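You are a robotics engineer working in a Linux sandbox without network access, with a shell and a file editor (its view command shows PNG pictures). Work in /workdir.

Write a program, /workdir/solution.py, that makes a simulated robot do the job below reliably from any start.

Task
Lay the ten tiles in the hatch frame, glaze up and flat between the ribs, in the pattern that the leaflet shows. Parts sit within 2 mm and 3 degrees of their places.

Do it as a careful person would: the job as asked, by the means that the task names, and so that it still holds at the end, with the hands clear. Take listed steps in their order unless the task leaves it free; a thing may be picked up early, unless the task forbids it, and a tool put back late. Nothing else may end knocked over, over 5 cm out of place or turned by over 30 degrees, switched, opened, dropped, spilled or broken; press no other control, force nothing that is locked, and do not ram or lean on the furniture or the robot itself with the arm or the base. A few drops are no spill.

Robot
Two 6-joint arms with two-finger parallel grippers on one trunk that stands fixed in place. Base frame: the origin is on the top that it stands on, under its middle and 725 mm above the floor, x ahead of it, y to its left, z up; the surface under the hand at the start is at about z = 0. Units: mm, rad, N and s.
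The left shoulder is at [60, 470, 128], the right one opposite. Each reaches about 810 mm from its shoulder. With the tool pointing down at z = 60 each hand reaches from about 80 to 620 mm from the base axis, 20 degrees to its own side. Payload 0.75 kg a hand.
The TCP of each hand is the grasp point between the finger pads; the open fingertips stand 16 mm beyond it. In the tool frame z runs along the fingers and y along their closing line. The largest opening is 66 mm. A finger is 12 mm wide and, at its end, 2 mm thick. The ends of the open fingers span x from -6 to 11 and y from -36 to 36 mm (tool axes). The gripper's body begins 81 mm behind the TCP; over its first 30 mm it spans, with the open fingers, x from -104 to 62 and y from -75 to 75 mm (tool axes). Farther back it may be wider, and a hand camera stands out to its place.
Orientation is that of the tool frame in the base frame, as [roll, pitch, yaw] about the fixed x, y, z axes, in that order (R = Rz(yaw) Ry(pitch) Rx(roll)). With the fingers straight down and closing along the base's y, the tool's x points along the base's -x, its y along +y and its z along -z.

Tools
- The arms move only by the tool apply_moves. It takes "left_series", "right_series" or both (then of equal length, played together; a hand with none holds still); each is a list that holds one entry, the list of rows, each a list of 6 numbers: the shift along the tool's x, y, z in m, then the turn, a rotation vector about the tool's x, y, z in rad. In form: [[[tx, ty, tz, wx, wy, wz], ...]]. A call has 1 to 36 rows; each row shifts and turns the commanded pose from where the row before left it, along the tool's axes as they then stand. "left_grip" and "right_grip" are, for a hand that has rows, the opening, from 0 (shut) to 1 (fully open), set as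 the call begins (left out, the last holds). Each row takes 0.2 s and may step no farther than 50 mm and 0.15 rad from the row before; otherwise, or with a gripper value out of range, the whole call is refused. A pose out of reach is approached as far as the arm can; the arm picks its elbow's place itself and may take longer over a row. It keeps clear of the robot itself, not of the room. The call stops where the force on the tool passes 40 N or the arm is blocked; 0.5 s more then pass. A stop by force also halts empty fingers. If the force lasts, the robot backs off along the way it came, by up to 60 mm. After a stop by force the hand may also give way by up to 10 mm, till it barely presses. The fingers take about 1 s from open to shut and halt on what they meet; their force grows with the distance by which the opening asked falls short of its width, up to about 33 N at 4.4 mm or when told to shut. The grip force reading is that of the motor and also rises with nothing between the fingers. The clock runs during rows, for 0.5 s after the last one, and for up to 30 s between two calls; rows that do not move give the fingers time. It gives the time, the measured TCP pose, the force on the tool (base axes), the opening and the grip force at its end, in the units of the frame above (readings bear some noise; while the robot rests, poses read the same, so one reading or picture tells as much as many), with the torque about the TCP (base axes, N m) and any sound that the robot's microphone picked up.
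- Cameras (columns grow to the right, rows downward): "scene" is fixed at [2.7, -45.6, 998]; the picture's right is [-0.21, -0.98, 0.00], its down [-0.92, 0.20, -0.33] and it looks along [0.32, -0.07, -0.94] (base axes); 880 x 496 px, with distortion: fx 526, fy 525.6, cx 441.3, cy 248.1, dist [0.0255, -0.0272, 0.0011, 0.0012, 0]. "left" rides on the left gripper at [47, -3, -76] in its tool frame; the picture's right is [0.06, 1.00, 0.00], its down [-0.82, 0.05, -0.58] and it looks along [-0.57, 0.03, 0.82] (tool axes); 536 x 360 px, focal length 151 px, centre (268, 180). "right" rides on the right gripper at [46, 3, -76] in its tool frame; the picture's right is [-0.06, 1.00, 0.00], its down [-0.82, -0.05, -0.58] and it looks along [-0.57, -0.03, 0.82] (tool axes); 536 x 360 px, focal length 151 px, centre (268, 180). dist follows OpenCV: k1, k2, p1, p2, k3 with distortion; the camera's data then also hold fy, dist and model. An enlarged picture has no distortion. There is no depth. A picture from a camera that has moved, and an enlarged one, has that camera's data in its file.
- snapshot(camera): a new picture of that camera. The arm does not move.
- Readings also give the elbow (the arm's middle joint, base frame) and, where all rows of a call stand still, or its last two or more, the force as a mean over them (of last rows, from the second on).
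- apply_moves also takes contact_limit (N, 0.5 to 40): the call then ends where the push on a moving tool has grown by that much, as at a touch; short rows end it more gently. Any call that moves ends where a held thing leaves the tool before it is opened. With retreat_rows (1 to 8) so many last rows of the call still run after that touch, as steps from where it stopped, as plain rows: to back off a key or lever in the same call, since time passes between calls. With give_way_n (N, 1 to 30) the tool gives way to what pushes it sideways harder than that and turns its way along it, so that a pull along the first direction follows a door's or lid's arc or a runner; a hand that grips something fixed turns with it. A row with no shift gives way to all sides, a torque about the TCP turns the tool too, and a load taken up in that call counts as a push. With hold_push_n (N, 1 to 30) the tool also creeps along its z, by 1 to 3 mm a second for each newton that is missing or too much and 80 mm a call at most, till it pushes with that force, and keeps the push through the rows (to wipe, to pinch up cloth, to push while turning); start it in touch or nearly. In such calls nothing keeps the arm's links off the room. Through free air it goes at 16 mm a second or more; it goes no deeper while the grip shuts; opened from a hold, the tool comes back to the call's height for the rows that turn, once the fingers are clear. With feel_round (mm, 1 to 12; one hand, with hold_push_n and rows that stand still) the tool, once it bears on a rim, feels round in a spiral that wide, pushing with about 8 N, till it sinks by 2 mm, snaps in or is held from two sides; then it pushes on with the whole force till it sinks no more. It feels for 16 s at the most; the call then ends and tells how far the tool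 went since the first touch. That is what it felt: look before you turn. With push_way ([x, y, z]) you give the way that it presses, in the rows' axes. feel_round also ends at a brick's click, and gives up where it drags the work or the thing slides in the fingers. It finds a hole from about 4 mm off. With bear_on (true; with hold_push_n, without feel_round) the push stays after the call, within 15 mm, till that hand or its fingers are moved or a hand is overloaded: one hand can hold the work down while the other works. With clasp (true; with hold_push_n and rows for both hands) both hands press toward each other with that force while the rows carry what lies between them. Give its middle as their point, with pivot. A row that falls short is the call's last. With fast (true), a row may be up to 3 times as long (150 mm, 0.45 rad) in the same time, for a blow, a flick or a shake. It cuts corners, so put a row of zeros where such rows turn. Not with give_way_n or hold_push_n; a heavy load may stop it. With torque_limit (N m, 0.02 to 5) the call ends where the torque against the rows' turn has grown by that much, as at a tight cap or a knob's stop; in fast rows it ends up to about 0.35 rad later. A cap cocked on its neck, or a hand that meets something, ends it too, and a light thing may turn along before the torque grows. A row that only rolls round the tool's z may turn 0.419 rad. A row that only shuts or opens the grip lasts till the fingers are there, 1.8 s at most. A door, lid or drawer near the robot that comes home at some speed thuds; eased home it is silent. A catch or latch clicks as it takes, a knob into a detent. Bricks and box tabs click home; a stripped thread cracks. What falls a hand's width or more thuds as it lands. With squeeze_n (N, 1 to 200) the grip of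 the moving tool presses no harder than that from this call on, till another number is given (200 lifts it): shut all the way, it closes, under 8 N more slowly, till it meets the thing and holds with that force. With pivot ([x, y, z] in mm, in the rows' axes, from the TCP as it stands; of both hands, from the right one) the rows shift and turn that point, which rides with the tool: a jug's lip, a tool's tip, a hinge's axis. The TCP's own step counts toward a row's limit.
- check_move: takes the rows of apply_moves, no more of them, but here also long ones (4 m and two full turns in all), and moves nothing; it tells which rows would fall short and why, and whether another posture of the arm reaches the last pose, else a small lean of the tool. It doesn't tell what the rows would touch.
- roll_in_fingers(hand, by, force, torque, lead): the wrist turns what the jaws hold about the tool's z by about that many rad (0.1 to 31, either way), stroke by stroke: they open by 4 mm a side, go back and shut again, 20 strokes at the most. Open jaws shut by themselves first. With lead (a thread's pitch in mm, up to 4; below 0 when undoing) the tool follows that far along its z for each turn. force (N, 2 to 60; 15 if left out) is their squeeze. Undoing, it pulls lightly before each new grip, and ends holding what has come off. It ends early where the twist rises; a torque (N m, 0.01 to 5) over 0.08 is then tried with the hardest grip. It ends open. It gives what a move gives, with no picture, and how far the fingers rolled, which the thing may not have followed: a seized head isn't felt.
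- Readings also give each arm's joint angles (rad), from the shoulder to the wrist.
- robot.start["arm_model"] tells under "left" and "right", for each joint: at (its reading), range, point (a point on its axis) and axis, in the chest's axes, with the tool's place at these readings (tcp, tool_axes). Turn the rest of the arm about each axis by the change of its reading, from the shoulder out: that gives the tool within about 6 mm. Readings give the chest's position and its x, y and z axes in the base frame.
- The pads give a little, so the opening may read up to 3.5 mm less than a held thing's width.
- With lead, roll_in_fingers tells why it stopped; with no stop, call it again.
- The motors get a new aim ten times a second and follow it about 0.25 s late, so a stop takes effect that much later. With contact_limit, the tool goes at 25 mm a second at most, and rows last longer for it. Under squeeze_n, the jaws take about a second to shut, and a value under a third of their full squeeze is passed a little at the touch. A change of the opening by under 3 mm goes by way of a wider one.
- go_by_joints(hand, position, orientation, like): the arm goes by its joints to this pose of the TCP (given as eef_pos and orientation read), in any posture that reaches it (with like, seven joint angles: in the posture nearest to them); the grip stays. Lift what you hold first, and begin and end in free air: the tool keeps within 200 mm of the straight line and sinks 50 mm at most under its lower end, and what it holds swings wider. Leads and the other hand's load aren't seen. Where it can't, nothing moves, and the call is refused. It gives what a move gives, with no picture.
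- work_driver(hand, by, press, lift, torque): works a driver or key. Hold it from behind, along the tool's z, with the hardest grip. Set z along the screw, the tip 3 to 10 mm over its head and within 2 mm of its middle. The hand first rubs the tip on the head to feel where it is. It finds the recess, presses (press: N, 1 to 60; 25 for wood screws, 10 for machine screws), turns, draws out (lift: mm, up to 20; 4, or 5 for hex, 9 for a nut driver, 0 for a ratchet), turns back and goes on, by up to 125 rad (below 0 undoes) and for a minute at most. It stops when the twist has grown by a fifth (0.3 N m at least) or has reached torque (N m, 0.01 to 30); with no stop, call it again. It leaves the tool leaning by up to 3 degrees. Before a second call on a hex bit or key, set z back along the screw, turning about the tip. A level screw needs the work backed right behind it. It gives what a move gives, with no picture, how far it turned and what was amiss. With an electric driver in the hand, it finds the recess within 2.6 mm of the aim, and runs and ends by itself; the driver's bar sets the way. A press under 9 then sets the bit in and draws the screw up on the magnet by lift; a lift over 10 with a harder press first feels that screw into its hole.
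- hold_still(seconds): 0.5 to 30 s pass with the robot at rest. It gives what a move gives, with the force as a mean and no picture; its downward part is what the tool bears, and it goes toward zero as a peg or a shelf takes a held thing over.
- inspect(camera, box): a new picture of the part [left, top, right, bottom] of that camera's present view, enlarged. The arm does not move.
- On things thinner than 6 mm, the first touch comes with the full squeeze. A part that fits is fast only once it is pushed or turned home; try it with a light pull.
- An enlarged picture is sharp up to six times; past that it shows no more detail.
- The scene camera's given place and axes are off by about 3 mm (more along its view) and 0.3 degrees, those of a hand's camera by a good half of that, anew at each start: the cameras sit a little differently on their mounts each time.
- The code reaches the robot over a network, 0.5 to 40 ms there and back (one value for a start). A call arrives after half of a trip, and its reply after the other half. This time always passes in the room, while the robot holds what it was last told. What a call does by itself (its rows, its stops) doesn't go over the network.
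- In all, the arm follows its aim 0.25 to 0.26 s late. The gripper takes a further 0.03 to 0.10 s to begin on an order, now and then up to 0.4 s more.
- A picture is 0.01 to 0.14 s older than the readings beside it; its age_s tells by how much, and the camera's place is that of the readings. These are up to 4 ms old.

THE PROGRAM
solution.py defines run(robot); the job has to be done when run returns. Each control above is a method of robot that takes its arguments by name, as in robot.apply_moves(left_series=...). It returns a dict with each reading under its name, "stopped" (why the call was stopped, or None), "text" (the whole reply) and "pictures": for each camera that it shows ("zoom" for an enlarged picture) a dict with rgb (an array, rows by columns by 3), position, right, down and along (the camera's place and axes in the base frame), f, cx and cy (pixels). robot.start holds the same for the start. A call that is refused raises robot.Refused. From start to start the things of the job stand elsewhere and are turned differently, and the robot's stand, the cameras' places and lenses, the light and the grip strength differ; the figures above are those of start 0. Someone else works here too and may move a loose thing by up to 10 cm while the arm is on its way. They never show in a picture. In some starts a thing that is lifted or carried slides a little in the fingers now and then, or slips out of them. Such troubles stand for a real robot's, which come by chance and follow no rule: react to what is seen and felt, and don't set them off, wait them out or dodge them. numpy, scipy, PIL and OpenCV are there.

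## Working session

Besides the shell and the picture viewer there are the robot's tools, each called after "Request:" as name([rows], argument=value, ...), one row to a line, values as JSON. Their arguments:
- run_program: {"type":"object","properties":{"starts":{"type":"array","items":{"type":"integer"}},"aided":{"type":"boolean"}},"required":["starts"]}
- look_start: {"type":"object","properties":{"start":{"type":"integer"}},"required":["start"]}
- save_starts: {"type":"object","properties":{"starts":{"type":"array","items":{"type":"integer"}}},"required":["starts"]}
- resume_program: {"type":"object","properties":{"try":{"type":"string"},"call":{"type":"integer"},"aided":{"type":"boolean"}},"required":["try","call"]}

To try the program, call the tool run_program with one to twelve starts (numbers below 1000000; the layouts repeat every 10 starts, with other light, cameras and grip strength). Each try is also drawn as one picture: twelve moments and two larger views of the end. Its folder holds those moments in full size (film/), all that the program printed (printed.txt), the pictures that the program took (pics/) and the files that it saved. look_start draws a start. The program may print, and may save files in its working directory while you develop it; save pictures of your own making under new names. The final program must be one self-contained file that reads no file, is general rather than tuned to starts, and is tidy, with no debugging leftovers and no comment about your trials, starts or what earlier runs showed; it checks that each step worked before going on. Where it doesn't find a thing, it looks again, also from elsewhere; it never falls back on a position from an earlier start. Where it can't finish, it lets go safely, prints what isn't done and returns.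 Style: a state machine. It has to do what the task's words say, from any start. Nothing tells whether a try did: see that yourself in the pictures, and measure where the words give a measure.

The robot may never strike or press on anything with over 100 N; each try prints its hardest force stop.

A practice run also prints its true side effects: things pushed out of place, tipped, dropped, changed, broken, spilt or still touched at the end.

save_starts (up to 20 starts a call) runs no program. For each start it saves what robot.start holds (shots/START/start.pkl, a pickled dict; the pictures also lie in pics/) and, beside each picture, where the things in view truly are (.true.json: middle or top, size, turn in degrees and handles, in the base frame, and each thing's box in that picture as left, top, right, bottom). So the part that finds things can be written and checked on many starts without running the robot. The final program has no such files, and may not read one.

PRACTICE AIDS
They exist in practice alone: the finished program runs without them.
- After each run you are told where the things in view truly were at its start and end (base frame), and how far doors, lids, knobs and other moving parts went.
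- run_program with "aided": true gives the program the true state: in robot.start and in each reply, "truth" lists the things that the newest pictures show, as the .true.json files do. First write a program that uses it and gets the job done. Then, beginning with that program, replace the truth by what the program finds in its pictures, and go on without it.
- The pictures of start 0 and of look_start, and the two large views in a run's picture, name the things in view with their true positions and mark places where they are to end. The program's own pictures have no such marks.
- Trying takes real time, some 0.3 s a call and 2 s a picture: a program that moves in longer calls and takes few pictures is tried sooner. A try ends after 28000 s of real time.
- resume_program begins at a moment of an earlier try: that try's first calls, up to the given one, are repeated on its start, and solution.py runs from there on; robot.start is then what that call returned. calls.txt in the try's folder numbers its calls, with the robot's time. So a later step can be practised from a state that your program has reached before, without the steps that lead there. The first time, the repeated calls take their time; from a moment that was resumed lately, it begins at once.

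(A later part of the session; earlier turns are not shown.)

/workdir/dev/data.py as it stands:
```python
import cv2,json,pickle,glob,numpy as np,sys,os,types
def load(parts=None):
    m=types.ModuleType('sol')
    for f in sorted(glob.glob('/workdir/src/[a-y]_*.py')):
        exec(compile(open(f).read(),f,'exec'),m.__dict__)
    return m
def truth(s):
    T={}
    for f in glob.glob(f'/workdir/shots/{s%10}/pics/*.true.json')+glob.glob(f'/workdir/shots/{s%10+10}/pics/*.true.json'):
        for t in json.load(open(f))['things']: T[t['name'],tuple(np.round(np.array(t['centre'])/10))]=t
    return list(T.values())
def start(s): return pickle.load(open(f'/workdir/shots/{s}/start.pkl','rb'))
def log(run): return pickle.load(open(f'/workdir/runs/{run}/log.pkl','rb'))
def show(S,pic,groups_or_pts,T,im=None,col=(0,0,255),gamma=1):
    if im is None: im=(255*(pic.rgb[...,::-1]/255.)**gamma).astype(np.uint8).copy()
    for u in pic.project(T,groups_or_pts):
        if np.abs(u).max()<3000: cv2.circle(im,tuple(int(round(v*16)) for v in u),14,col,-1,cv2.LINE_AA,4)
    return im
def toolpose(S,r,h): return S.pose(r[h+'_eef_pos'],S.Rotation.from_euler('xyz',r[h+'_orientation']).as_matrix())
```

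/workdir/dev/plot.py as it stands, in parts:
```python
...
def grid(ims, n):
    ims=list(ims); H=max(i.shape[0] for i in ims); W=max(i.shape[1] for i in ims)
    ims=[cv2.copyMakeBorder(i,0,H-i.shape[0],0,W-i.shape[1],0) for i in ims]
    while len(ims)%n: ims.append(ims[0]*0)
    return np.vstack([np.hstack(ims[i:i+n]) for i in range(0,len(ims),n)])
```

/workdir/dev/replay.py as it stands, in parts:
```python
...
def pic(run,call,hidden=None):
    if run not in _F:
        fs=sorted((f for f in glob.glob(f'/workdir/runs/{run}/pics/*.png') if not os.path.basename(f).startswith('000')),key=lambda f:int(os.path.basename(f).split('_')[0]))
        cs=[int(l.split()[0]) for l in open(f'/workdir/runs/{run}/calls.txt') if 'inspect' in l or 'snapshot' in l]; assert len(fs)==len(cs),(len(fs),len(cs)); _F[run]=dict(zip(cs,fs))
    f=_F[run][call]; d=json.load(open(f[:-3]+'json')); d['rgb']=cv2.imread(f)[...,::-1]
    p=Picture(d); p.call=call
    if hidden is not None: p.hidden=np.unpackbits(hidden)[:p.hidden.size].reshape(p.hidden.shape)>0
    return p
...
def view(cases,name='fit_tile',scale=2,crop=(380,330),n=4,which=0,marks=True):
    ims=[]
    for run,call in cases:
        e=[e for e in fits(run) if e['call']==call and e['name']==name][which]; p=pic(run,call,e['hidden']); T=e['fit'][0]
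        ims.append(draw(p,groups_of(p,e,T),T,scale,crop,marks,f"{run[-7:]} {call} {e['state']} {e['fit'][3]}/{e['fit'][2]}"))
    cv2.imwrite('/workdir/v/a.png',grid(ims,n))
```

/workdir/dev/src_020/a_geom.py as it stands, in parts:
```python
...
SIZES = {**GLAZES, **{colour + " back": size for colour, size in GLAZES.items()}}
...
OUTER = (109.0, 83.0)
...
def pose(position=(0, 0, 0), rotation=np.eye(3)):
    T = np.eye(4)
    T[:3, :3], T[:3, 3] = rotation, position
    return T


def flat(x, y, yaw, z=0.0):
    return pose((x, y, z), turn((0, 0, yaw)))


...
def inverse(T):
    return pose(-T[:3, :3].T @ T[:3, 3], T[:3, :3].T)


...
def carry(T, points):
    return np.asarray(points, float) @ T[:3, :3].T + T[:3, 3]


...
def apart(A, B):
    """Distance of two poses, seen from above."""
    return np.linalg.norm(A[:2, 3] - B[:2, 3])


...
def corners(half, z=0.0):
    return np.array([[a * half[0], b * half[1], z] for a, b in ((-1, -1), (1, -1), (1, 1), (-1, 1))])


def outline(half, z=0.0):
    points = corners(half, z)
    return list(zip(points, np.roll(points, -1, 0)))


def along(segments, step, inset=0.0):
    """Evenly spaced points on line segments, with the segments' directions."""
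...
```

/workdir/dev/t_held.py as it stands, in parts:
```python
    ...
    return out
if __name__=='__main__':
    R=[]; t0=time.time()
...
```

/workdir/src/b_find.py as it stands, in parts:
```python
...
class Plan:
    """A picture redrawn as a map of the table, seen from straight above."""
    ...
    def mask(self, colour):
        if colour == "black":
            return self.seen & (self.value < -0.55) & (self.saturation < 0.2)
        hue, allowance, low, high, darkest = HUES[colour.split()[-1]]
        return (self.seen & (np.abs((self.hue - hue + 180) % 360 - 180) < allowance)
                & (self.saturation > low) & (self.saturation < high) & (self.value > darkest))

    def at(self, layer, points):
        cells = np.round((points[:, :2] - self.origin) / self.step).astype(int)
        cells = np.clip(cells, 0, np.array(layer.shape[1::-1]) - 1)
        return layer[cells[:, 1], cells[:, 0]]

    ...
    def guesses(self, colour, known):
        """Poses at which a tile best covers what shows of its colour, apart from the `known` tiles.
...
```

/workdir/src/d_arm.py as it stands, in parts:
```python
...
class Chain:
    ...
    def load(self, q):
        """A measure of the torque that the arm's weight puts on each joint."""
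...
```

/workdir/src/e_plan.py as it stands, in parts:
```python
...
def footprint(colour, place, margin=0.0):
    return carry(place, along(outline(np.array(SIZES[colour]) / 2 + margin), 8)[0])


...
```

Request:
run_program(starts=[125,130,131,132,133,134,136,137,138,139,74,2310], aided=true)

```text
start 125: the program ran to its end; ended at 279 s after 83 calls; force stops 0; side effects: none; picture: runs/025_start125/film.png
truly, at the start (base frame, mm): hatch frame middle [305.0, -189.0, 7.0], turned -94.0 degrees; long tile middle [289.0, -378.0, 5.0], turned -5.0 degrees; long tile middle [423.0, 185.0, 5.0], turned -53.0 degrees; long tile middle [467.0, -527.0, 5.0], turned -90.0 degrees; long tile middle [314.0, 40.0, 5.0], turned 28.0 degrees; square tile middle [214.0, -488.0, 5.0], turned -49.0 degrees; square tile middle [291.0, 139.0, 5.0], turned -83.0 degrees; narrow tile middle [459.0, 70.0, 5.0], turned -105.0 degrees; narrow tile middle [489.0, -358.0, 5.0], turned 26.0 degrees; narrow tile middle [290.0, 257.0, 5.0], turned -26.0 degrees; narrow tile middle [283.0, -560.0, 5.0], turned -8.0 degrees; leaflet middle [659.0, -221.0, 133.0], turned -89.0 degrees
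truly, at the end (base frame, mm): hatch frame middle [305.0, -189.0, 7.0], turned -94.0 degrees; long tile middle [289.0, -378.0, 5.0], turned -5.0 degrees; long tile middle [423.0, 185.0, 5.0], turned -53.0 degrees; long tile middle [467.0, -527.0, 5.0], turned -90.0 degrees; long tile middle [314.0, 40.0, 5.0], turned 28.0 degrees; square tile middle [214.0, -488.0, 5.0], turned -49.0 degrees; square tile middle [291.0, 139.0, 5.0], turned -83.0 degrees; narrow tile middle [459.0, 70.0, 5.0], turned -105.0 degrees; narrow tile middle [489.0, -358.0, 5.0], turned 26.0 degrees; narrow tile middle [290.0, 257.0, 5.0], turned -26.0 degrees; narrow tile middle [283.0, -560.0, 5.0], turned -8.0 degrees
Not done: no tile was seen seated for yellow at (26, 0), blue at (-26, 0), black at (-26, 65), red at (-26, 39), red at (39, -52), black at (13, -52), teal at (52, 52), teal at (-52, -52), cream at (-78, 26), cream at (78, -26)

start 130: the program ran to its end; ended at 278 s after 84 calls; force stops 0; side effects: none; picture: runs/025_start130/film.png
truly, at the start (base frame, mm): hatch frame middle [294.0, -190.0, 7.0], turned -88.0 degrees; long tile middle [260.0, -356.0, 5.0], turned 5.0 degrees; long tile middle [522.0, 86.0, 5.0], turned -60.0 degrees; long tile middle [469.0, -467.0, 5.0], turned -67.0 degrees; long tile middle [266.0, -13.0, 5.0], turned 25.0 degrees; square tile middle [211.0, -460.0, 5.0], turned -70.0 degrees; square tile middle [287.0, 184.0, 5.0], turned -63.0 degrees; narrow tile middle [351.0, 94.0, 5.0], turned -97.0 degrees; narrow tile middle [375.0, -346.0, 5.0], turned 15.0 degrees; narrow tile middle [181.0, 125.0, 5.0], turned 17.0 degrees; narrow tile middle [380.0, -445.0, 5.0], turned -12.0 degrees
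truly, at the end (base frame, mm): hatch frame middle [294.0, -190.0, 7.0], turned -88.0 degrees; long tile middle [260.0, -356.0, 5.0], turned 5.0 degrees; long tile middle [522.0, 86.0, 5.0], turned -60.0 degrees; long tile middle [469.0, -467.0, 5.0], turned -67.0 degrees; long tile middle [266.0, -13.0, 5.0], turned 25.0 degrees; square tile middle [211.0, -460.0, 5.0], turned -70.0 degrees; square tile middle [287.0, 184.0, 5.0], turned -63.0 degrees; narrow tile middle [258.0, 68.0, 5.0], turned -75.0 degrees; narrow tile middle [375.0, -346.0, 5.0], turned 15.0 degrees; narrow tile middle [181.0, 125.0, 5.0], turned 17.0 degrees; narrow tile middle [380.0, -445.0, 5.0], turned -12.0 degrees
Not done: no tile was seen seated for yellow at (26, 0), blue at (-26, 0), black at (-26, 65), red at (-26, 39), red at (39, -52), black at (13, -52), teal at (52, 52), teal at (-52, -52), cream at (-78, 26), cream at (78, -26)

start 131: the program ran to its end; ended at 218 s after 70 calls; force stops 0; side effects: none; picture: runs/025_start131/film.png
truly, at the start (base frame, mm): hatch frame middle [279.0, -131.0, 7.0], turned -94.0 degrees; long tile middle [244.0, -306.0, 5.0], turned -14.0 degrees; long tile middle [521.0, 135.0, 5.0], turned -57.0 degrees; long tile middle [413.0, -519.0, 5.0], turned -69.0 degrees; long tile middle [183.0, 68.0, 5.0], turned -5.0 degrees; square tile middle [320.0, -490.0, 5.0], turned -75.0 degrees; square tile middle [334.0, 123.0, 5.0], turned -95.0 degrees; narrow tile middle [412.0, 84.0, 5.0], turned -52.0 degrees; narrow tile middle [352.0, -360.0, 5.0], turned 25.0 degrees; narrow tile middle [208.0, 192.0, 5.0], turned -1.0 degrees; narrow tile middle [266.0, -559.0, 5.0], turned 33.0 degrees; leaflet middle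 [623.0, -213.0, 133.0], turned -108.0 degrees
truly, at the end (base frame, mm): hatch frame middle [279.0, -131.0, 7.0], turned -94.0 degrees; long tile middle [244.0, -306.0, 5.0], turned -14.0 degrees; long tile middle [521.0, 135.0, 5.0], turned -57.0 degrees; long tile middle [413.0, -519.0, 5.0], turned -69.0 degrees; long tile middle [183.0, 68.0, 5.0], turned -5.0 degrees; square tile middle [320.0, -490.0, 5.0], turned -75.0 degrees; square tile middle [334.0, 123.0, 5.0], turned -95.0 degrees; narrow tile middle [412.0, 84.0, 5.0], turned -52.0 degrees; narrow tile middle [352.0, -360.0, 5.0], turned 25.0 degrees; narrow tile middle [208.0, 192.0, 5.0], turned -1.0 degrees; narrow tile middle [266.0, -559.0, 5.0], turned 33.0 degrees
Not done: no tile was seen seated for yellow at (26, 0), blue at (-26, 0), black at (-26, 65), red at (-26, 39), red at (39, -52), black at (13, -52), teal at (52, 52), teal at (-52, -52), cream at (-78, 26), cream at (78, -26)

start 132: the program ran to its end; ended at 250 s after 79 calls; force stops 0; side effects: none; picture: runs/025_start132/film.png
truly, at the start (base frame, mm): hatch frame middle [315.0, -111.0, 7.0], turned -101.0 degrees; long tile middle [261.0, -310.0, 5.0], turned 7.0 degrees; long tile middle [447.0, 170.0, 5.0], turned -105.0 degrees; long tile middle [419.0, -491.0, 5.0], turned -76.0 degrees; long tile middle [188.0, 75.0, 5.0], turned -4.0 degrees; square tile middle [316.0, -411.0, 5.0], turned -59.0 degrees; square tile middle [334.0, 177.0, 5.0], turned -126.0 degrees; narrow tile middle [274.0, 81.0, 5.0], turned -87.0 degrees; narrow tile middle [430.0, -349.0, 5.0], turned 20.0 degrees; narrow tile middle [198.0, 226.0, 5.0], turned 16.0 degrees; narrow tile middle [307.0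, -578.0, 5.0], turned -16.0 degrees; leaflet middle [658.0, -221.0, 133.0], turned -95.0 degrees
truly, at the end (base frame, mm): hatch frame middle [315.0, -111.0, 7.0], turned -101.0 degrees; long tile middle [261.0, -310.0, 5.0], turned 7.0 degrees; long tile middle [447.0, 170.0, 5.0], turned -105.0 degrees; long tile middle [419.0, -491.0, 5.0], turned -76.0 degrees; long tile middle [188.0, 75.0, 5.0], turned -4.0 degrees; square tile middle [316.0, -411.0, 5.0], turned -59.0 degrees; square tile middle [334.0, 177.0, 5.0], turned -126.0 degrees; narrow tile middle [274.0, 81.0, 5.0], turned -87.0 degrees; narrow tile middle [430.0, -349.0, 5.0], turned 20.0 degrees; narrow tile middle [198.0, 226.0, 5.0], turned 16.0 degrees; narrow tile middle [307.0, -578.0, 5.0], turned -16.0 degrees
Not done: no tile was seen seated for yellow at (26, 0), blue at (-26, 0), black at (-26, 65), red at (-26, 39), red at (39, -52), black at (13, -52), teal at (52, 52), teal at (-52, -52), cream at (-78, 26), cream at (78, -26)

start 133: the program ran to its end; ended at 190 s after 67 calls; force stops 0; side effects: none; picture: runs/025_start133/film.png
truly, at the start (base frame, mm): hatch frame middle [289.0, -176.0, 7.0], turned -110.0 degrees; long tile middle [193.0, -386.0, 5.0], turned 12.0 degrees; long tile middle [473.0, 170.0, 5.0], turned -91.0 degrees; long tile middle [409.0, -482.0, 5.0], turned -116.0 degrees; long tile middle [175.0, 59.0, 5.0], turned 7.0 degrees; square tile middle [297.0, -396.0, 5.0], turned -54.0 degrees; square tile middle [383.0, 164.0, 5.0], turned -82.0 degrees; narrow tile middle [351.0, 34.0, 5.0], turned -53.0 degrees; narrow tile middle [472.0, -252.0, 5.0], turned -10.0 degrees; narrow tile middle [388.0, 274.0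, 5.0], turned -24.0 degrees; narrow tile middle [373.0, -588.0, 5.0], turned 11.0 degrees; leaflet middle [660.0, -281.0, 133.0], turned -83.0 degrees
truly, at the end (base frame, mm): hatch frame middle [289.0, -176.0, 7.0], turned -110.0 degrees; long tile middle [193.0, -386.0, 5.0], turned 12.0 degrees; long tile middle [473.0, 170.0, 5.0], turned -91.0 degrees; long tile middle [409.0, -482.0, 5.0], turned -116.0 degrees; long tile middle [175.0, 59.0, 5.0], turned 7.0 degrees; square tile middle [297.0, -396.0, 5.0], turned -54.0 degrees; square tile middle [383.0, 164.0, 5.0], turned -82.0 degrees; narrow tile middle [409.0, 37.0, 5.0], turned -41.0 degrees; narrow tile middle [472.0, -252.0, 5.0], turned -10.0 degrees; narrow tile middle [388.0, 274.0, 5.0], turned -24.0 degrees; narrow tile middle [373.0, -588.0, 5.0], turned 11.0 degrees
Not done: no tile was seen seated for yellow at (26, 0), blue at (-26, 0), black at (-26, 65), red at (-26, 39), red at (39, -52), black at (13, -52), teal at (52, 52), teal at (-52, -52), cream at (-78, 26), cream at (78, -26)

start 134: the program ran to its end; ended at 216 s after 67 calls; force stops 0; side effects: none; picture: runs/025_start134/film.png
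truly, at the start (base frame, mm): hatch frame middle [358.0, 73.0, 7.0], turned -124.0 degrees; long tile middle [152.0, -33.0, 5.0], turned -11.0 degrees; long tile middle [478.0, 437.0, 5.0], turned -95.0 degrees; long tile middle [430.0, -255.0, 5.0], turned -85.0 degrees; long tile middle [211.0, 272.0, 5.0], turned -2.0 degrees; square tile middle [278.0, -145.0, 5.0], turned -57.0 degrees; square tile middle [257.0, 432.0, 5.0], turned -95.0 degrees; narrow tile middle [483.0, 329.0, 5.0], turned -96.0 degrees; narrow tile middle [487.0, -107.0, 5.0], turned -31.0 degrees; narrow tile middle [341.0, 505.0, 5.0], turned 8.0 degrees; narrow tile middle [184.0, -248.0, 5.0], turned -22.0 degrees
truly, at the end (base frame, mm): hatch frame middle [358.0, 73.0, 7.0], turned -124.0 degrees; long tile middle [152.0, -33.0, 5.0], turned -11.0 degrees; long tile middle [478.0, 437.0, 5.0], turned -95.0 degrees; long tile middle [430.0, -255.0, 5.0], turned -85.0 degrees; long tile middle [211.0, 272.0, 5.0], turned -2.0 degrees; square tile middle [278.0, -145.0, 5.0], turned -57.0 degrees; square tile middle [257.0, 432.0, 5.0], turned -95.0 degrees; narrow tile middle [483.0, 329.0, 5.0], turned -96.0 degrees; narrow tile middle [487.0, -107.0, 5.0], turned -31.0 degrees; narrow tile middle [341.0, 505.0, 5.0], turned 8.0 degrees; narrow tile middle [184.0, -248.0, 5.0], turned -22.0 degrees
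Not done: no tile was seen seated for yellow at (26, 0), blue at (-26, 0), black at (-26, 65), red at (-26, 39), red at (39, -52), black at (13, -52), teal at (52, 52), teal at (-52, -52), cream at (-78, 26), cream at (78, -26)

start 136: the program ran to its end; ended at 195 s after 66 calls; force stops 0; side effects: none; picture: runs/025_start136/film.png
truly, at the start (base frame, mm): hatch frame middle [329.0, 67.0, 7.0], turned -102.0 degrees; long tile middle [284.0, -122.0, 5.0], turned 7.0 degrees; long tile middle [487.0, 330.0, 5.0], turned -74.0 degrees; long tile middle [505.0, -148.0, 5.0], turned -89.0 degrees; long tile middle [137.0, 249.0, 5.0], turned 30.0 degrees; square tile middle [350.0, -223.0, 5.0], turned -84.0 degrees; square tile middle [358.0, 400.0, 5.0], turned -106.0 degrees; narrow tile middle [372.0, 258.0, 5.0], turned -110.0 degrees; narrow tile middle [415.0, -133.0, 5.0], turned -3.0 degrees; narrow tile middle [302.0, 488.0, 5.0], turned 25.0 degrees; narrow tile middle [447.0, -315.0, 5.0], turned -16.0 degrees; leaflet middle [678.0, 19.0, 133.0], turned -88.0 degrees
truly, at the end (base frame, mm): hatch frame middle [329.0, 67.0, 7.0], turned -102.0 degrees; long tile middle [284.0, -122.0, 5.0], turned 7.0 degrees; long tile middle [487.0, 330.0, 5.0], turned -74.0 degrees; long tile middle [505.0, -148.0, 5.0], turned -89.0 degrees; long tile middle [137.0, 249.0, 5.0], turned 30.0 degrees; square tile middle [350.0, -223.0, 5.0], turned -84.0 degrees; square tile middle [358.0, 400.0, 5.0], turned -106.0 degrees; narrow tile middle [372.0, 258.0, 5.0], turned -110.0 degrees; narrow tile middle [415.0, -133.0, 5.0], turned -3.0 degrees; narrow tile middle [302.0, 488.0, 5.0], turned 25.0 degrees; narrow tile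 middle [447.0, -315.0, 5.0], turned -16.0 degrees
Not done: no tile was seen seated for yellow at (26, 0), blue at (-26, 0), black at (-26, 65), red at (-26, 39), red at (39, -52), black at (13, -52), teal at (52, 52), teal at (-52, -52), cream at (-78, 26), cream at (78, -26)

start 137: the program ran to its end; ended at 240 s after 71 calls; force stops 0; side effects: none; picture: runs/025_start137/film.png
truly, at the start (base frame, mm): hatch frame middle [321.0, -71.0, 7.0], turned -87.0 degrees; long tile middle [296.0, -265.0, 5.0], turned 18.0 degrees; long tile middle [474.0, 254.0, 5.0], turned -105.0 degrees; long tile middle [448.0, -390.0, 5.0], turned -105.0 degrees; long tile middle [237.0, 136.0, 5.0], turned 7.0 degrees; square tile middle [255.0, -359.0, 5.0], turned -80.0 degrees; square tile middle [282.0, 220.0, 5.0], turned -99.0 degrees; narrow tile middle [370.0, 171.0, 5.0], turned -85.0 degrees; narrow tile middle [452.0, -236.0, 5.0], turned -17.0 degrees; narrow tile middle [185.0, 254.0, 5.0], turned -35.0 degrees; narrow tile middle [348.0, -392.0, 5.0], turned -23.0 degrees; leaflet middle [661.0, -113.0, 133.0], turned -96.0 degrees
truly, at the end (base frame, mm): hatch frame middle [321.0, -71.0, 7.0], turned -87.0 degrees; long tile middle [296.0, -265.0, 5.0], turned 18.0 degrees; long tile middle [474.0, 254.0, 5.0], turned -105.0 degrees; long tile middle [448.0, -390.0, 5.0], turned -105.0 degrees; long tile middle [237.0, 136.0, 5.0], turned 7.0 degrees; square tile middle [255.0, -359.0, 5.0], turned -80.0 degrees; square tile middle [282.0, 220.0, 5.0], turned -99.0 degrees; narrow tile middle [370.0, 171.0, 5.0], turned -85.0 degrees; narrow tile middle [452.0, -236.0, 5.0], turned -17.0 degrees; narrow tile middle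 [185.0, 254.0, 5.0], turned -35.0 degrees; narrow tile middle [348.0, -392.0, 5.0], turned -23.0 degrees
Not done: no tile was seen seated for yellow at (26, 0), blue at (-26, 0), black at (-26, 65), red at (-26, 39), red at (39, -52), black at (13, -52), teal at (52, 52), teal at (-52, -52), cream at (-78, 26), cream at (78, -26)

start 138: the program ran to its end; ended at 169 s after 65 calls; force stops 0; side effects: none; picture: runs/025_start138/film.png
truly, at the start (base frame, mm): hatch frame middle [351.0, -144.0, 7.0], turned -98.0 degrees; long tile middle [162.0, -330.0, 5.0], turned -2.0 degrees; long tile middle [525.0, 144.0, 5.0], turned -101.0 degrees; long tile middle [488.0, -403.0, 5.0], turned -92.0 degrees; long tile middle [272.0, 32.0, 5.0], turned -1.0 degrees; square tile middle [266.0, -433.0, 5.0], turned -110.0 degrees; square tile middle [422.0, 185.0, 5.0], turned -119.0 degrees; narrow tile middle [460.0, 21.0, 5.0], turned -77.0 degrees; narrow tile middle [402.0, -398.0, 5.0], turned -27.0 degrees; narrow tile middle [281.0, 201.0, 5.0], turned 14.0 degrees; narrow tile middle [370.0, -515.0, 5.0], turned 25.0 degrees; leaflet middle [641.0, -235.0, 133.0], turned -92.0 degrees
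truly, at the end (base frame, mm): hatch frame middle [351.0, -144.0, 7.0], turned -98.0 degrees; long tile middle [162.0, -330.0, 5.0], turned -2.0 degrees; long tile middle [525.0, 144.0, 5.0], turned -101.0 degrees; long tile middle [488.0, -403.0, 5.0], turned -92.0 degrees; long tile middle [272.0, 32.0, 5.0], turned -1.0 degrees; square tile middle [266.0, -433.0, 5.0], turned -110.0 degrees; square tile middle [422.0, 185.0, 5.0], turned -119.0 degrees; narrow tile middle [460.0, 21.0, 5.0], turned -77.0 degrees; narrow tile middle [402.0, -398.0, 5.0], turned -27.0 degrees; narrow tile middle [281.0, 201.0, 5.0], turned 14.0 degrees; narrow tile middle [370.0, -515.0, 5.0], turned 25.0 degrees
Not done: no tile was seen seated for yellow at (26, 0), blue at (-26, 0), black at (-26, 65), red at (-26, 39), red at (39, -52), black at (13, -52), teal at (52, 52), teal at (-52, -52), cream at (-78, 26), cream at (78, -26)

start 139: the program ran to its end; ended at 204 s after 67 calls; force stops 0; side effects: none; picture: runs/025_start139/film.png
truly, at the start (base frame, mm): hatch frame middle [335.0, -118.0, 7.0], turned -92.0 degrees; long tile middle [395.0, -291.0, 5.0], turned -2.0 degrees; long tile middle [454.0, 200.0, 5.0], turned -91.0 degrees; long tile middle [394.0, -533.0, 5.0], turned -81.0 degrees; long tile middle [153.0, 52.0, 5.0], turned -13.0 degrees; square tile middle [269.0, -408.0, 5.0], turned -87.0 degrees; square tile middle [177.0, 177.0, 5.0], turned -114.0 degrees; narrow tile middle [318.0, 129.0, 5.0], turned -119.0 degrees; narrow tile middle [421.0, -375.0, 5.0], turned -23.0 degrees; narrow tile middle [354.0, 196.0, 5.0], turned 36.0 degrees; narrow tile middle [296.0, -597.0, 5.0], turned -4.0 degrees; leaflet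 middle [614.0, -256.0, 133.0], turned -105.0 degrees
truly, at the end (base frame, mm): hatch frame middle [335.0, -118.0, 7.0], turned -92.0 degrees; long tile middle [395.0, -291.0, 5.0], turned -2.0 degrees; long tile middle [454.0, 200.0, 5.0], turned -91.0 degrees; long tile middle [394.0, -533.0, 5.0], turned -81.0 degrees; long tile middle [153.0, 52.0, 5.0], turned -13.0 degrees; square tile middle [269.0, -408.0, 5.0], turned -87.0 degrees; square tile middle [177.0, 177.0, 5.0], turned -114.0 degrees; narrow tile middle [377.0, 65.0, 5.0], turned -101.0 degrees; narrow tile middle [421.0, -375.0, 5.0], turned -23.0 degrees; narrow tile middle [354.0, 196.0, 5.0], turned 36.0 degrees; narrow tile middle [296.0, -597.0, 5.0], turned -4.0 degrees; leaflet middle [614.0, -256.0, 133.0], turned -105.0 degrees
Not done: no tile was seen seated for yellow at (26, 0), blue at (-26, 0), black at (-26, 65), red at (-26, 39), red at (39, -52), black at (13, -52), teal at (52, 52), teal at (-52, -52), cream at (-78, 26), cream at (78, -26)

start 74: the program ran to its end; ended at 285 s after 84 calls; force stops 0; side effects: none; picture: runs/025_start74/film.png
truly, at the start (base frame, mm): hatch frame middle [358.0, 73.0, 7.0], turned -124.0 degrees; long tile middle [152.0, -33.0, 5.0], turned -11.0 degrees; long tile middle [478.0, 437.0, 5.0], turned -95.0 degrees; long tile middle [430.0, -255.0, 5.0], turned -85.0 degrees; long tile middle [211.0, 272.0, 5.0], turned -2.0 degrees; square tile middle [278.0, -145.0, 5.0], turned -57.0 degrees; square tile middle [257.0, 432.0, 5.0], turned -95.0 degrees; narrow tile middle [483.0, 329.0, 5.0], turned -96.0 degrees; narrow tile middle [487.0, -107.0, 5.0], turned -31.0 degrees; narrow tile middle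 [341.0, 505.0, 5.0], turned 8.0 degrees; narrow tile middle [184.0, -248.0, 5.0], turned -22.0 degrees; leaflet middle [680.0, 74.0, 133.0], turned -92.0 degrees
truly, at the end (base frame, mm): hatch frame middle [358.0, 73.0, 7.0], turned -124.0 degrees; long tile middle [152.0, -33.0, 5.0], turned -11.0 degrees; long tile middle [478.0, 437.0, 5.0], turned -95.0 degrees; long tile middle [430.0, -255.0, 5.0], turned -85.0 degrees; long tile middle [211.0, 272.0, 5.0], turned -2.0 degrees; square tile middle [278.0, -145.0, 5.0], turned -57.0 degrees; square tile middle [257.0, 432.0, 5.0], turned -95.0 degrees; narrow tile middle [483.0, 329.0, 5.0], turned -96.0 degrees; narrow tile middle [487.0, -107.0, 5.0], turned -31.0 degrees; narrow tile middle [341.0, 505.0, 5.0], turned 8.0 degrees; narrow tile middle [184.0, -248.0, 5.0], turned -22.0 degrees
Not done: no tile was seen seated for yellow at (26, 0), blue at (-26, 0), black at (-26, 65), red at (-26, 39), red at (39, -52), black at (13, -52), teal at (52, 52), teal at (-52, -52), cream at (-78, 26), cream at (78, -26)

start 2310: the program ran to its end; ended at 193 s after 66 calls; force stops 0; side effects: none; picture: runs/025_start2310/film.png
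truly, at the start (base frame, mm): hatch frame middle [294.0, -190.0, 7.0], turned -88.0 degrees; long tile middle [260.0, -356.0, 5.0], turned 5.0 degrees; long tile middle [522.0, 86.0, 5.0], turned -60.0 degrees; long tile middle [469.0, -467.0, 5.0], turned -67.0 degrees; long tile middle [266.0, -13.0, 5.0], turned 25.0 degrees; square tile middle [211.0, -460.0, 5.0], turned -70.0 degrees; square tile middle [287.0, 184.0, 5.0], turned -63.0 degrees; narrow tile middle [351.0, 94.0, 5.0], turned -97.0 degrees; narrow tile middle [375.0, -346.0, 5.0], turned 15.0 degrees; narrow tile middle [181.0, 125.0, 5.0], turned 17.0 degrees; narrow tile middle [380.0, -445.0, 5.0], turned -12.0 degrees; leaflet middle [667.0, -254.0, 133.0], turned -86.0 degrees
truly, at the end (base frame, mm): hatch frame middle [294.0, -190.0, 7.0], turned -88.0 degrees; long tile middle [260.0, -356.0, 5.0], turned 5.0 degrees; long tile middle [522.0, 86.0, 5.0], turned -60.0 degrees; long tile middle [469.0, -467.0, 5.0], turned -67.0 degrees; long tile middle [266.0, -13.0, 5.0], turned 25.0 degrees; square tile middle [211.0, -460.0, 5.0], turned -70.0 degrees; square tile middle [287.0, 184.0, 5.0], turned -63.0 degrees; narrow tile middle [351.0, 94.0, 5.0], turned -97.0 degrees; narrow tile middle [375.0, -346.0, 5.0], turned 15.0 degrees; narrow tile middle [181.0, 125.0, 5.0], turned 17.0 degrees; narrow tile middle [380.0, -445.0, 5.0], turned -12.0 degrees
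Not done: no tile was seen seated for yellow at (26, 0), blue at (-26, 0), black at (-26, 65), red at (-26, 39), red at (39, -52), black at (13, -52), teal at (52, 52), teal at (-52, -52), cream at (-78, 26), cream at (78, -26)
```

```bash
cd /workdir/dev; cat > t_blk.py <<'E'
from replay import *
def dataset():
    D=[]
    for d in sorted(glob.glob('/workdir/runs/025_*')):
        run=os.path.basename(d); V=pickle.load(open(d+'/views.pkl','rb'))
        loose=V[0]['loose']; reds=[t[1] for t in loose if t[0]=='red']
        for v in V:
            T=v['truth']; T=T['things'] if isinstance(T,dict) else T
            blacks=[flat(*t['centre'][:2],np.radians(t['yaw'])) for t in T if t['name'].startswith('narrow') and all(apart(pose(t['centre']),r)>20 for r in reds)]
            D.append(dict(v,run=run,blacks=blacks))
    return D
def plan_of(v,cls=None):
    cls=cls or Plan; p=pic(v['run'],v['call'],v['hidden'])
    if v['centre'] is None: return cls(p,v['camera'])
    x,y=v['centre'][:2,3]; return cls(p,v['camera'],(x-200,x+200,y-200,y+200),1.5,(14 if v['kind']=='seek' else 10))
def visible(plan,b):
    pts=footprint('black',b); inside=((pts[:,:2]>plan.origin).all(1)&(pts[:,:2]<plan.origin+plan.step*np.array(plan.seen.shape[::-1])).all(1))
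    return (plan.at(plan.seen,pts)&inside).mean()
if __name__=='__main__':
    D=dataset(); import collections; C=collections.Counter(); bad=[]
    for v in D:
        plan=plan_of(v); G=plan.guesses('black',[]); vis=[b for b in v['blacks'] if visible(plan,b)>.85 and apart(b,plan.camera)<(330 if v['kind']!='scene' else 2000)]
        for b in vis:
            hit=[k for k,g in enumerate(G) if apart(g,b)<22]; C[v['kind'],'vis']+=1; C[v['kind'],'hit']+=bool(hit)
            if not hit: bad.append((v,b))
        C[v['kind'],'n']+=1; C[v['kind'],'phantom']+=sum(all(apart(g,b)>35 for b in v['blacks']) for g in G)
    print(sorted(C.items()))
    ims=[]
    for v,b in bad[:48]:
        p=pic(v['run'],v['call'],v['hidden']); x,y=b[:2,3]; pl=Plan(p,v['camera'],(x-60,x+60,y-60,y+60),.75,10)
        im=np.clip(np.exp(pl.log)*128,0,255).astype(np.uint8)[...,::-1].copy()[:160,:160]; cv2.putText(im,f"{v['run'][9:]} {v['call']} {v['kind']}",(2,12),0,.4,(255,0,255)); ims.append(im)
    cv2.imwrite('/workdir/v/a.png',grid(ims,8))
E
time python3 t_blk.py
```

```text
[(('close', 'hit'), 42), (('close', 'n'), 48), (('close', 'phantom'), 23), (('close', 'vis'), 44), (('scene', 'hit'), 21), (('scene', 'n'), 12), (('scene', 'phantom'), 15), (('scene', 'vis'), 24), (('search', 'hit'), 28), (('search', 'n'), 72), (('search', 'phantom'), 171), (('search', 'vis'), 30), (('seek', 'hit'), 106), (('seek', 'n'), 144), (('seek', 'phantom'), 100), (('seek', 'vis'), 123)]
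real	1m5.120s
user	1m0.155s
sys	0m0.715s
```

View /workdir/v/a.png

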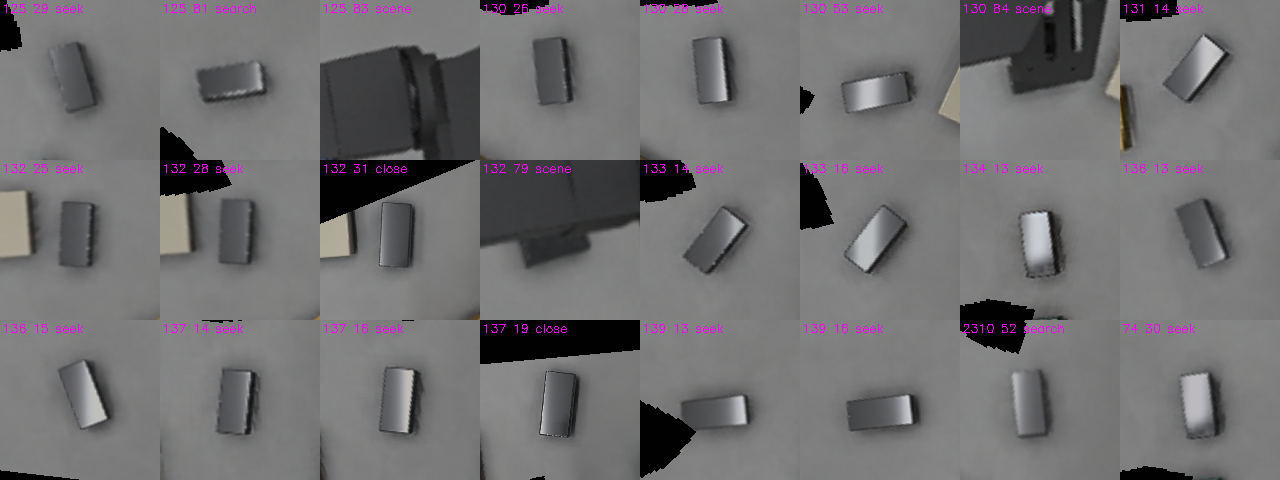

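```bash
cd /workdir/dev; cat > t_blk2.py <<'E'
from t_blk import *
from multiprocessing import Pool
import itertools
cv2.setNumThreads(1)
def efield(log,hidden,blur,soft,spread):
    smooth=cv2.GaussianBlur(log,(0,0),blur)
    gx,gy=cv2.Sobel(smooth,cv2.CV_32F,1,0)/8,cv2.Sobel(smooth,cv2.CV_32F,0,1)/8
    xx,yy,xy=(gx*gx).mean(2),(gy*gy).mean(2),(gx*gy).mean(2)
    field=np.dstack([xx-yy,2*xy])/(xx+yy+soft**2)[...,None]
    field[cv2.dilate(hidden.astype(np.uint8),np.ones((5,5)))>0]=0
    return cv2.GaussianBlur(field,(0,0),spread)
def maps(plan,soft):
    colour='black'; step=plan.step
    def box(place,margin): return np.round(carry(place,corners(np.array(SIZES[colour])/2+margin))[:,:2]/step).astype(np.int32)
    layer=np.where(plan.seen,plan.mask(colour),.3).astype(np.float32); tint=(plan.seen&(plan.saturation>.2)).astype(np.float32)
    field=efield(plan.log,~plan.seen,.7,soft,1.2); reach=int(45/step); C=[];E=[];S=[]
    for yaw in np.arange(24)*np.pi/24:
        inner,outer=(cv2.fillConvexPoly(np.zeros((2*reach+1,)*2,np.float32),box(flat(0,0,yaw),m)+reach,1) for m in(0,9))
        C.append(cv2.filter2D(layer,-1,inner/inner.sum()-(outer-inner)/(outer-inner).sum())); S.append(cv2.filter2D(tint,-1,inner/inner.sum()))
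        K=np.zeros_like(inner)
        for k,seg in enumerate(outline(np.array(SIZES[colour])/2)):
            cells=np.round(carry(flat(0,0,yaw),along([seg],1,2)[0])[:,:2]/step).astype(int)+reach
            np.add.at(K,(cells[:,1],cells[:,0]),(1 if k%2 else -1)/len(cells)/4)
        E.append(cv2.filter2D((field@np.float32([np.cos(2*yaw),np.sin(2*yaw)])),-1,K))
    return np.array(C),np.array(E),np.array(S)
W=[(1,0),(0,1),(.2,1),(.4,1),(.7,1),(1,1)]
def one(v):
    plan=plan_of(v); out={}
    vis=[b for b in v['blacks'] if visible(plan,b)>.85 and apart(b,plan.camera)<(330 if v['kind']!='scene' else 2000)]
    x,y=np.meshgrid(*(plan.origin[i]+plan.step*np.arange(plan.seen.shape[1-i]) for i in(0,1))); P=np.dstack([x,y,0*x])
    off=(np.abs(carry(inverse(v['frame']),P)[...,:2])>np.array(OUTER)).any(2)
    for foot,r in(((0,0),55),((60,470),112),((60,-470),112)): off&=np.hypot(x-foot[0],y-foot[1])>r
    for c,p in v['loose']:
        if c!='black': off&=np.hypot(x-p[0,3],y-p[1,3])>20
    for b in v['blacks']: off&=np.hypot(x-b[0,3],y-b[1,3])>40
    for soft in(.012,.03,.06):
        C,E,S=maps(plan,soft)
        for w in W:
            best=(w[0]*C+w[1]*E-.5*S).max(0); k=np.unravel_index((best*off).argmax(),best.shape)
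            out[soft,w]=([best[np.hypot(x-b[0,3],y-b[1,3])<18].max() for b in vis],(best*off).max(),(x[k],y[k]))
    return out
if __name__=='__main__':
    D=dataset()
    with Pool(4) as P: R=P.map(one,D)
    pickle.dump(R,open('/tmp/blk.pkl','wb')); np.set_printoptions(precision=2)
    for key in R[0]:
        print(key)
        for kinds in(('seek','close'),('search','scene')):
            t=[s for v,r in zip(D,R) if v['kind'] in kinds for s in r[key][0]]; f=[r[key][1] for v,r in zip(D,R) if v['kind'] in kinds]
            print('   ',kinds[0],'true',np.percentile(t,[0,2,10,25,50]),'phantom',np.percentile(f,[50,75,90,98,100]),'AUC %.3f'%(np.array(t)[:,None]>np.array(f)).mean())
E
time python3 t_blk2.py
```

```text
(0.012, (1, 0))
    seek true [0.11 0.18 0.3  0.7  0.86] phantom [0.22 0.29 0.39 0.48 0.6 ] AUC 0.919
    search true [0.25 0.36 0.56 0.83 0.88] phantom [0.51 0.64 0.71 0.73 0.79] AUC 0.925
(0.012, (0, 1))
    seek true [0.51 0.56 0.65 0.7  0.79] phantom [0.49 0.61 0.64 0.72 0.79] AUC 0.960
    search true [0.34 0.36 0.64 0.7  0.76] phantom [0.59 0.64 0.71 0.79 0.8 ] AUC 0.867
(0.012, (0.2, 1))
    seek true [0.58 0.66 0.71 0.8  0.96] phantom [0.5  0.6  0.63 0.72 0.77] AUC 0.991
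    search true [0.39 0.45 0.71 0.86 0.93] phantom [0.59 0.65 0.72 0.78 0.79] AUC 0.942
(0.012, (0.4, 1))
    seek true [0.64 0.69 0.76 0.92 1.13] phantom [0.5  0.6  0.63 0.73 0.77] AUC 0.997
    search true [0.44 0.55 0.83 1.02 1.11] phantom [0.59 0.67 0.75 0.83 0.88] AUC 0.952
(0.012, (0.7, 1))
    seek true [0.67 0.74 0.82 1.14 1.39] phantom [0.55 0.61 0.65 0.75 0.91] AUC 0.997
    search true [0.51 0.68 0.99 1.27 1.37] phantom [0.65 0.72 0.83 1.02 1.11] AUC 0.961
(0.012, (1, 1))
    seek true [0.71 0.8  0.92 1.37 1.64] phantom [0.57 0.63 0.7  0.87 1.05] AUC 0.996
    search true [0.59 0.76 1.15 1.53 1.62] phantom [0.75 0.85 0.99 1.24 1.34] AUC 0.963
(0.03, (1, 0))
    seek true [0.11 0.18 0.3  0.7  0.86] phantom [0.22 0.29 0.39 0.48 0.6 ] AUC 0.919
    search true [0.25 0.36 0.56 0.83 0.88] phantom [0.51 0.64 0.71 0.73 0.79] AUC 0.925
(0.03, (0, 1))
    seek true [0.45 0.53 0.59 0.64 0.75] phantom [0.44 0.55 0.57 0.61 0.69] AUC 0.973
    search true [0.32 0.34 0.6  0.66 0.72] phantom [0.52 0.55 0.61 0.72 0.73] AUC 0.915
(0.03, (0.2, 1))
    seek true [0.52 0.6  0.65 0.75 0.91] phantom [0.46 0.54 0.56 0.61 0.67] AUC 0.994
    search true [0.36 0.44 0.67 0.83 0.9 ] phantom [0.52 0.57 0.64 0.71 0.73] AUC 0.951
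(0.03, (0.4, 1))
    seek true [0.58 0.63 0.69 0.88 1.08] phantom [0.46 0.54 0.56 0.64 0.69] AUC 0.998
    search true [0.41 0.54 0.78 1.   1.07] phantom [0.52 0.61 0.69 0.78 0.88] AUC 0.965
(0.03, (0.7, 1))
    seek true [0.62 0.67 0.75 1.11 1.34] phantom [0.49 0.55 0.58 0.69 0.83] AUC 0.998
    search true [0.48 0.64 0.94 1.24 1.33] phantom [0.6  0.67 0.8  0.99 1.12] AUC 0.967
(0.03, (1, 1))
    seek true [0.65 0.74 0.84 1.32 1.59] phantom [0.51 0.56 0.63 0.82 0.97] AUC 0.996
    search true [0.59 0.72 1.1  1.5  1.58] phantom [0.71 0.83 0.96 1.2  1.35] AUC 0.965
(0.06, (1, 0))
    seek true [0.11 0.18 0.3  0.7  0.86] phantom [0.22 0.29 0.39 0.48 0.6 ] AUC 0.919
    search true [0.25 0.36 0.56 0.83 0.88] phantom [0.51 0.64 0.71 0.73 0.79] AUC 0.925
(0.06, (0, 1))
    seek true [0.39 0.43 0.5  0.55 0.66] phantom [0.37 0.46 0.48 0.51 0.53] AUC 0.976
    search true [0.27 0.32 0.51 0.6  0.65] phantom [0.43 0.47 0.52 0.61 0.62] AUC 0.931
(0.06, (0.2, 1))
    seek true [0.45 0.49 0.55 0.66 0.83] phantom [0.36 0.45 0.47 0.5  0.51] AUC 0.997
    search true [0.32 0.42 0.59 0.77 0.82] phantom [0.42 0.48 0.53 0.63 0.7 ] AUC 0.961
(0.06, (0.4, 1))
    seek true [0.49 0.52 0.59 0.79 1.  ] phantom [0.36 0.45 0.47 0.5  0.56] AUC 0.999
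    search true [0.37 0.49 0.69 0.93 0.99] phantom [0.43 0.52 0.59 0.73 0.85] AUC 0.968
(0.06, (0.7, 1))
    seek true [0.52 0.56 0.65 1.01 1.25] phantom [0.41 0.46 0.5  0.61 0.71] AUC 0.997
    search true [0.46 0.57 0.86 1.18 1.25] phantom [0.54 0.65 0.75 0.94 1.08] AUC 0.968
(0.06, (1, 1))
    seek true [0.56 0.62 0.73 1.22 1.51] phantom [0.43 0.48 0.56 0.76 0.86] AUC 0.994
    search true [0.57 0.65 1.02 1.44 1.5 ] phantom [0.64 0.83 0.93 1.15 1.31] AUC 0.963
real	4m18.100s
user	8m5.062s
sys	0m15.013s
```

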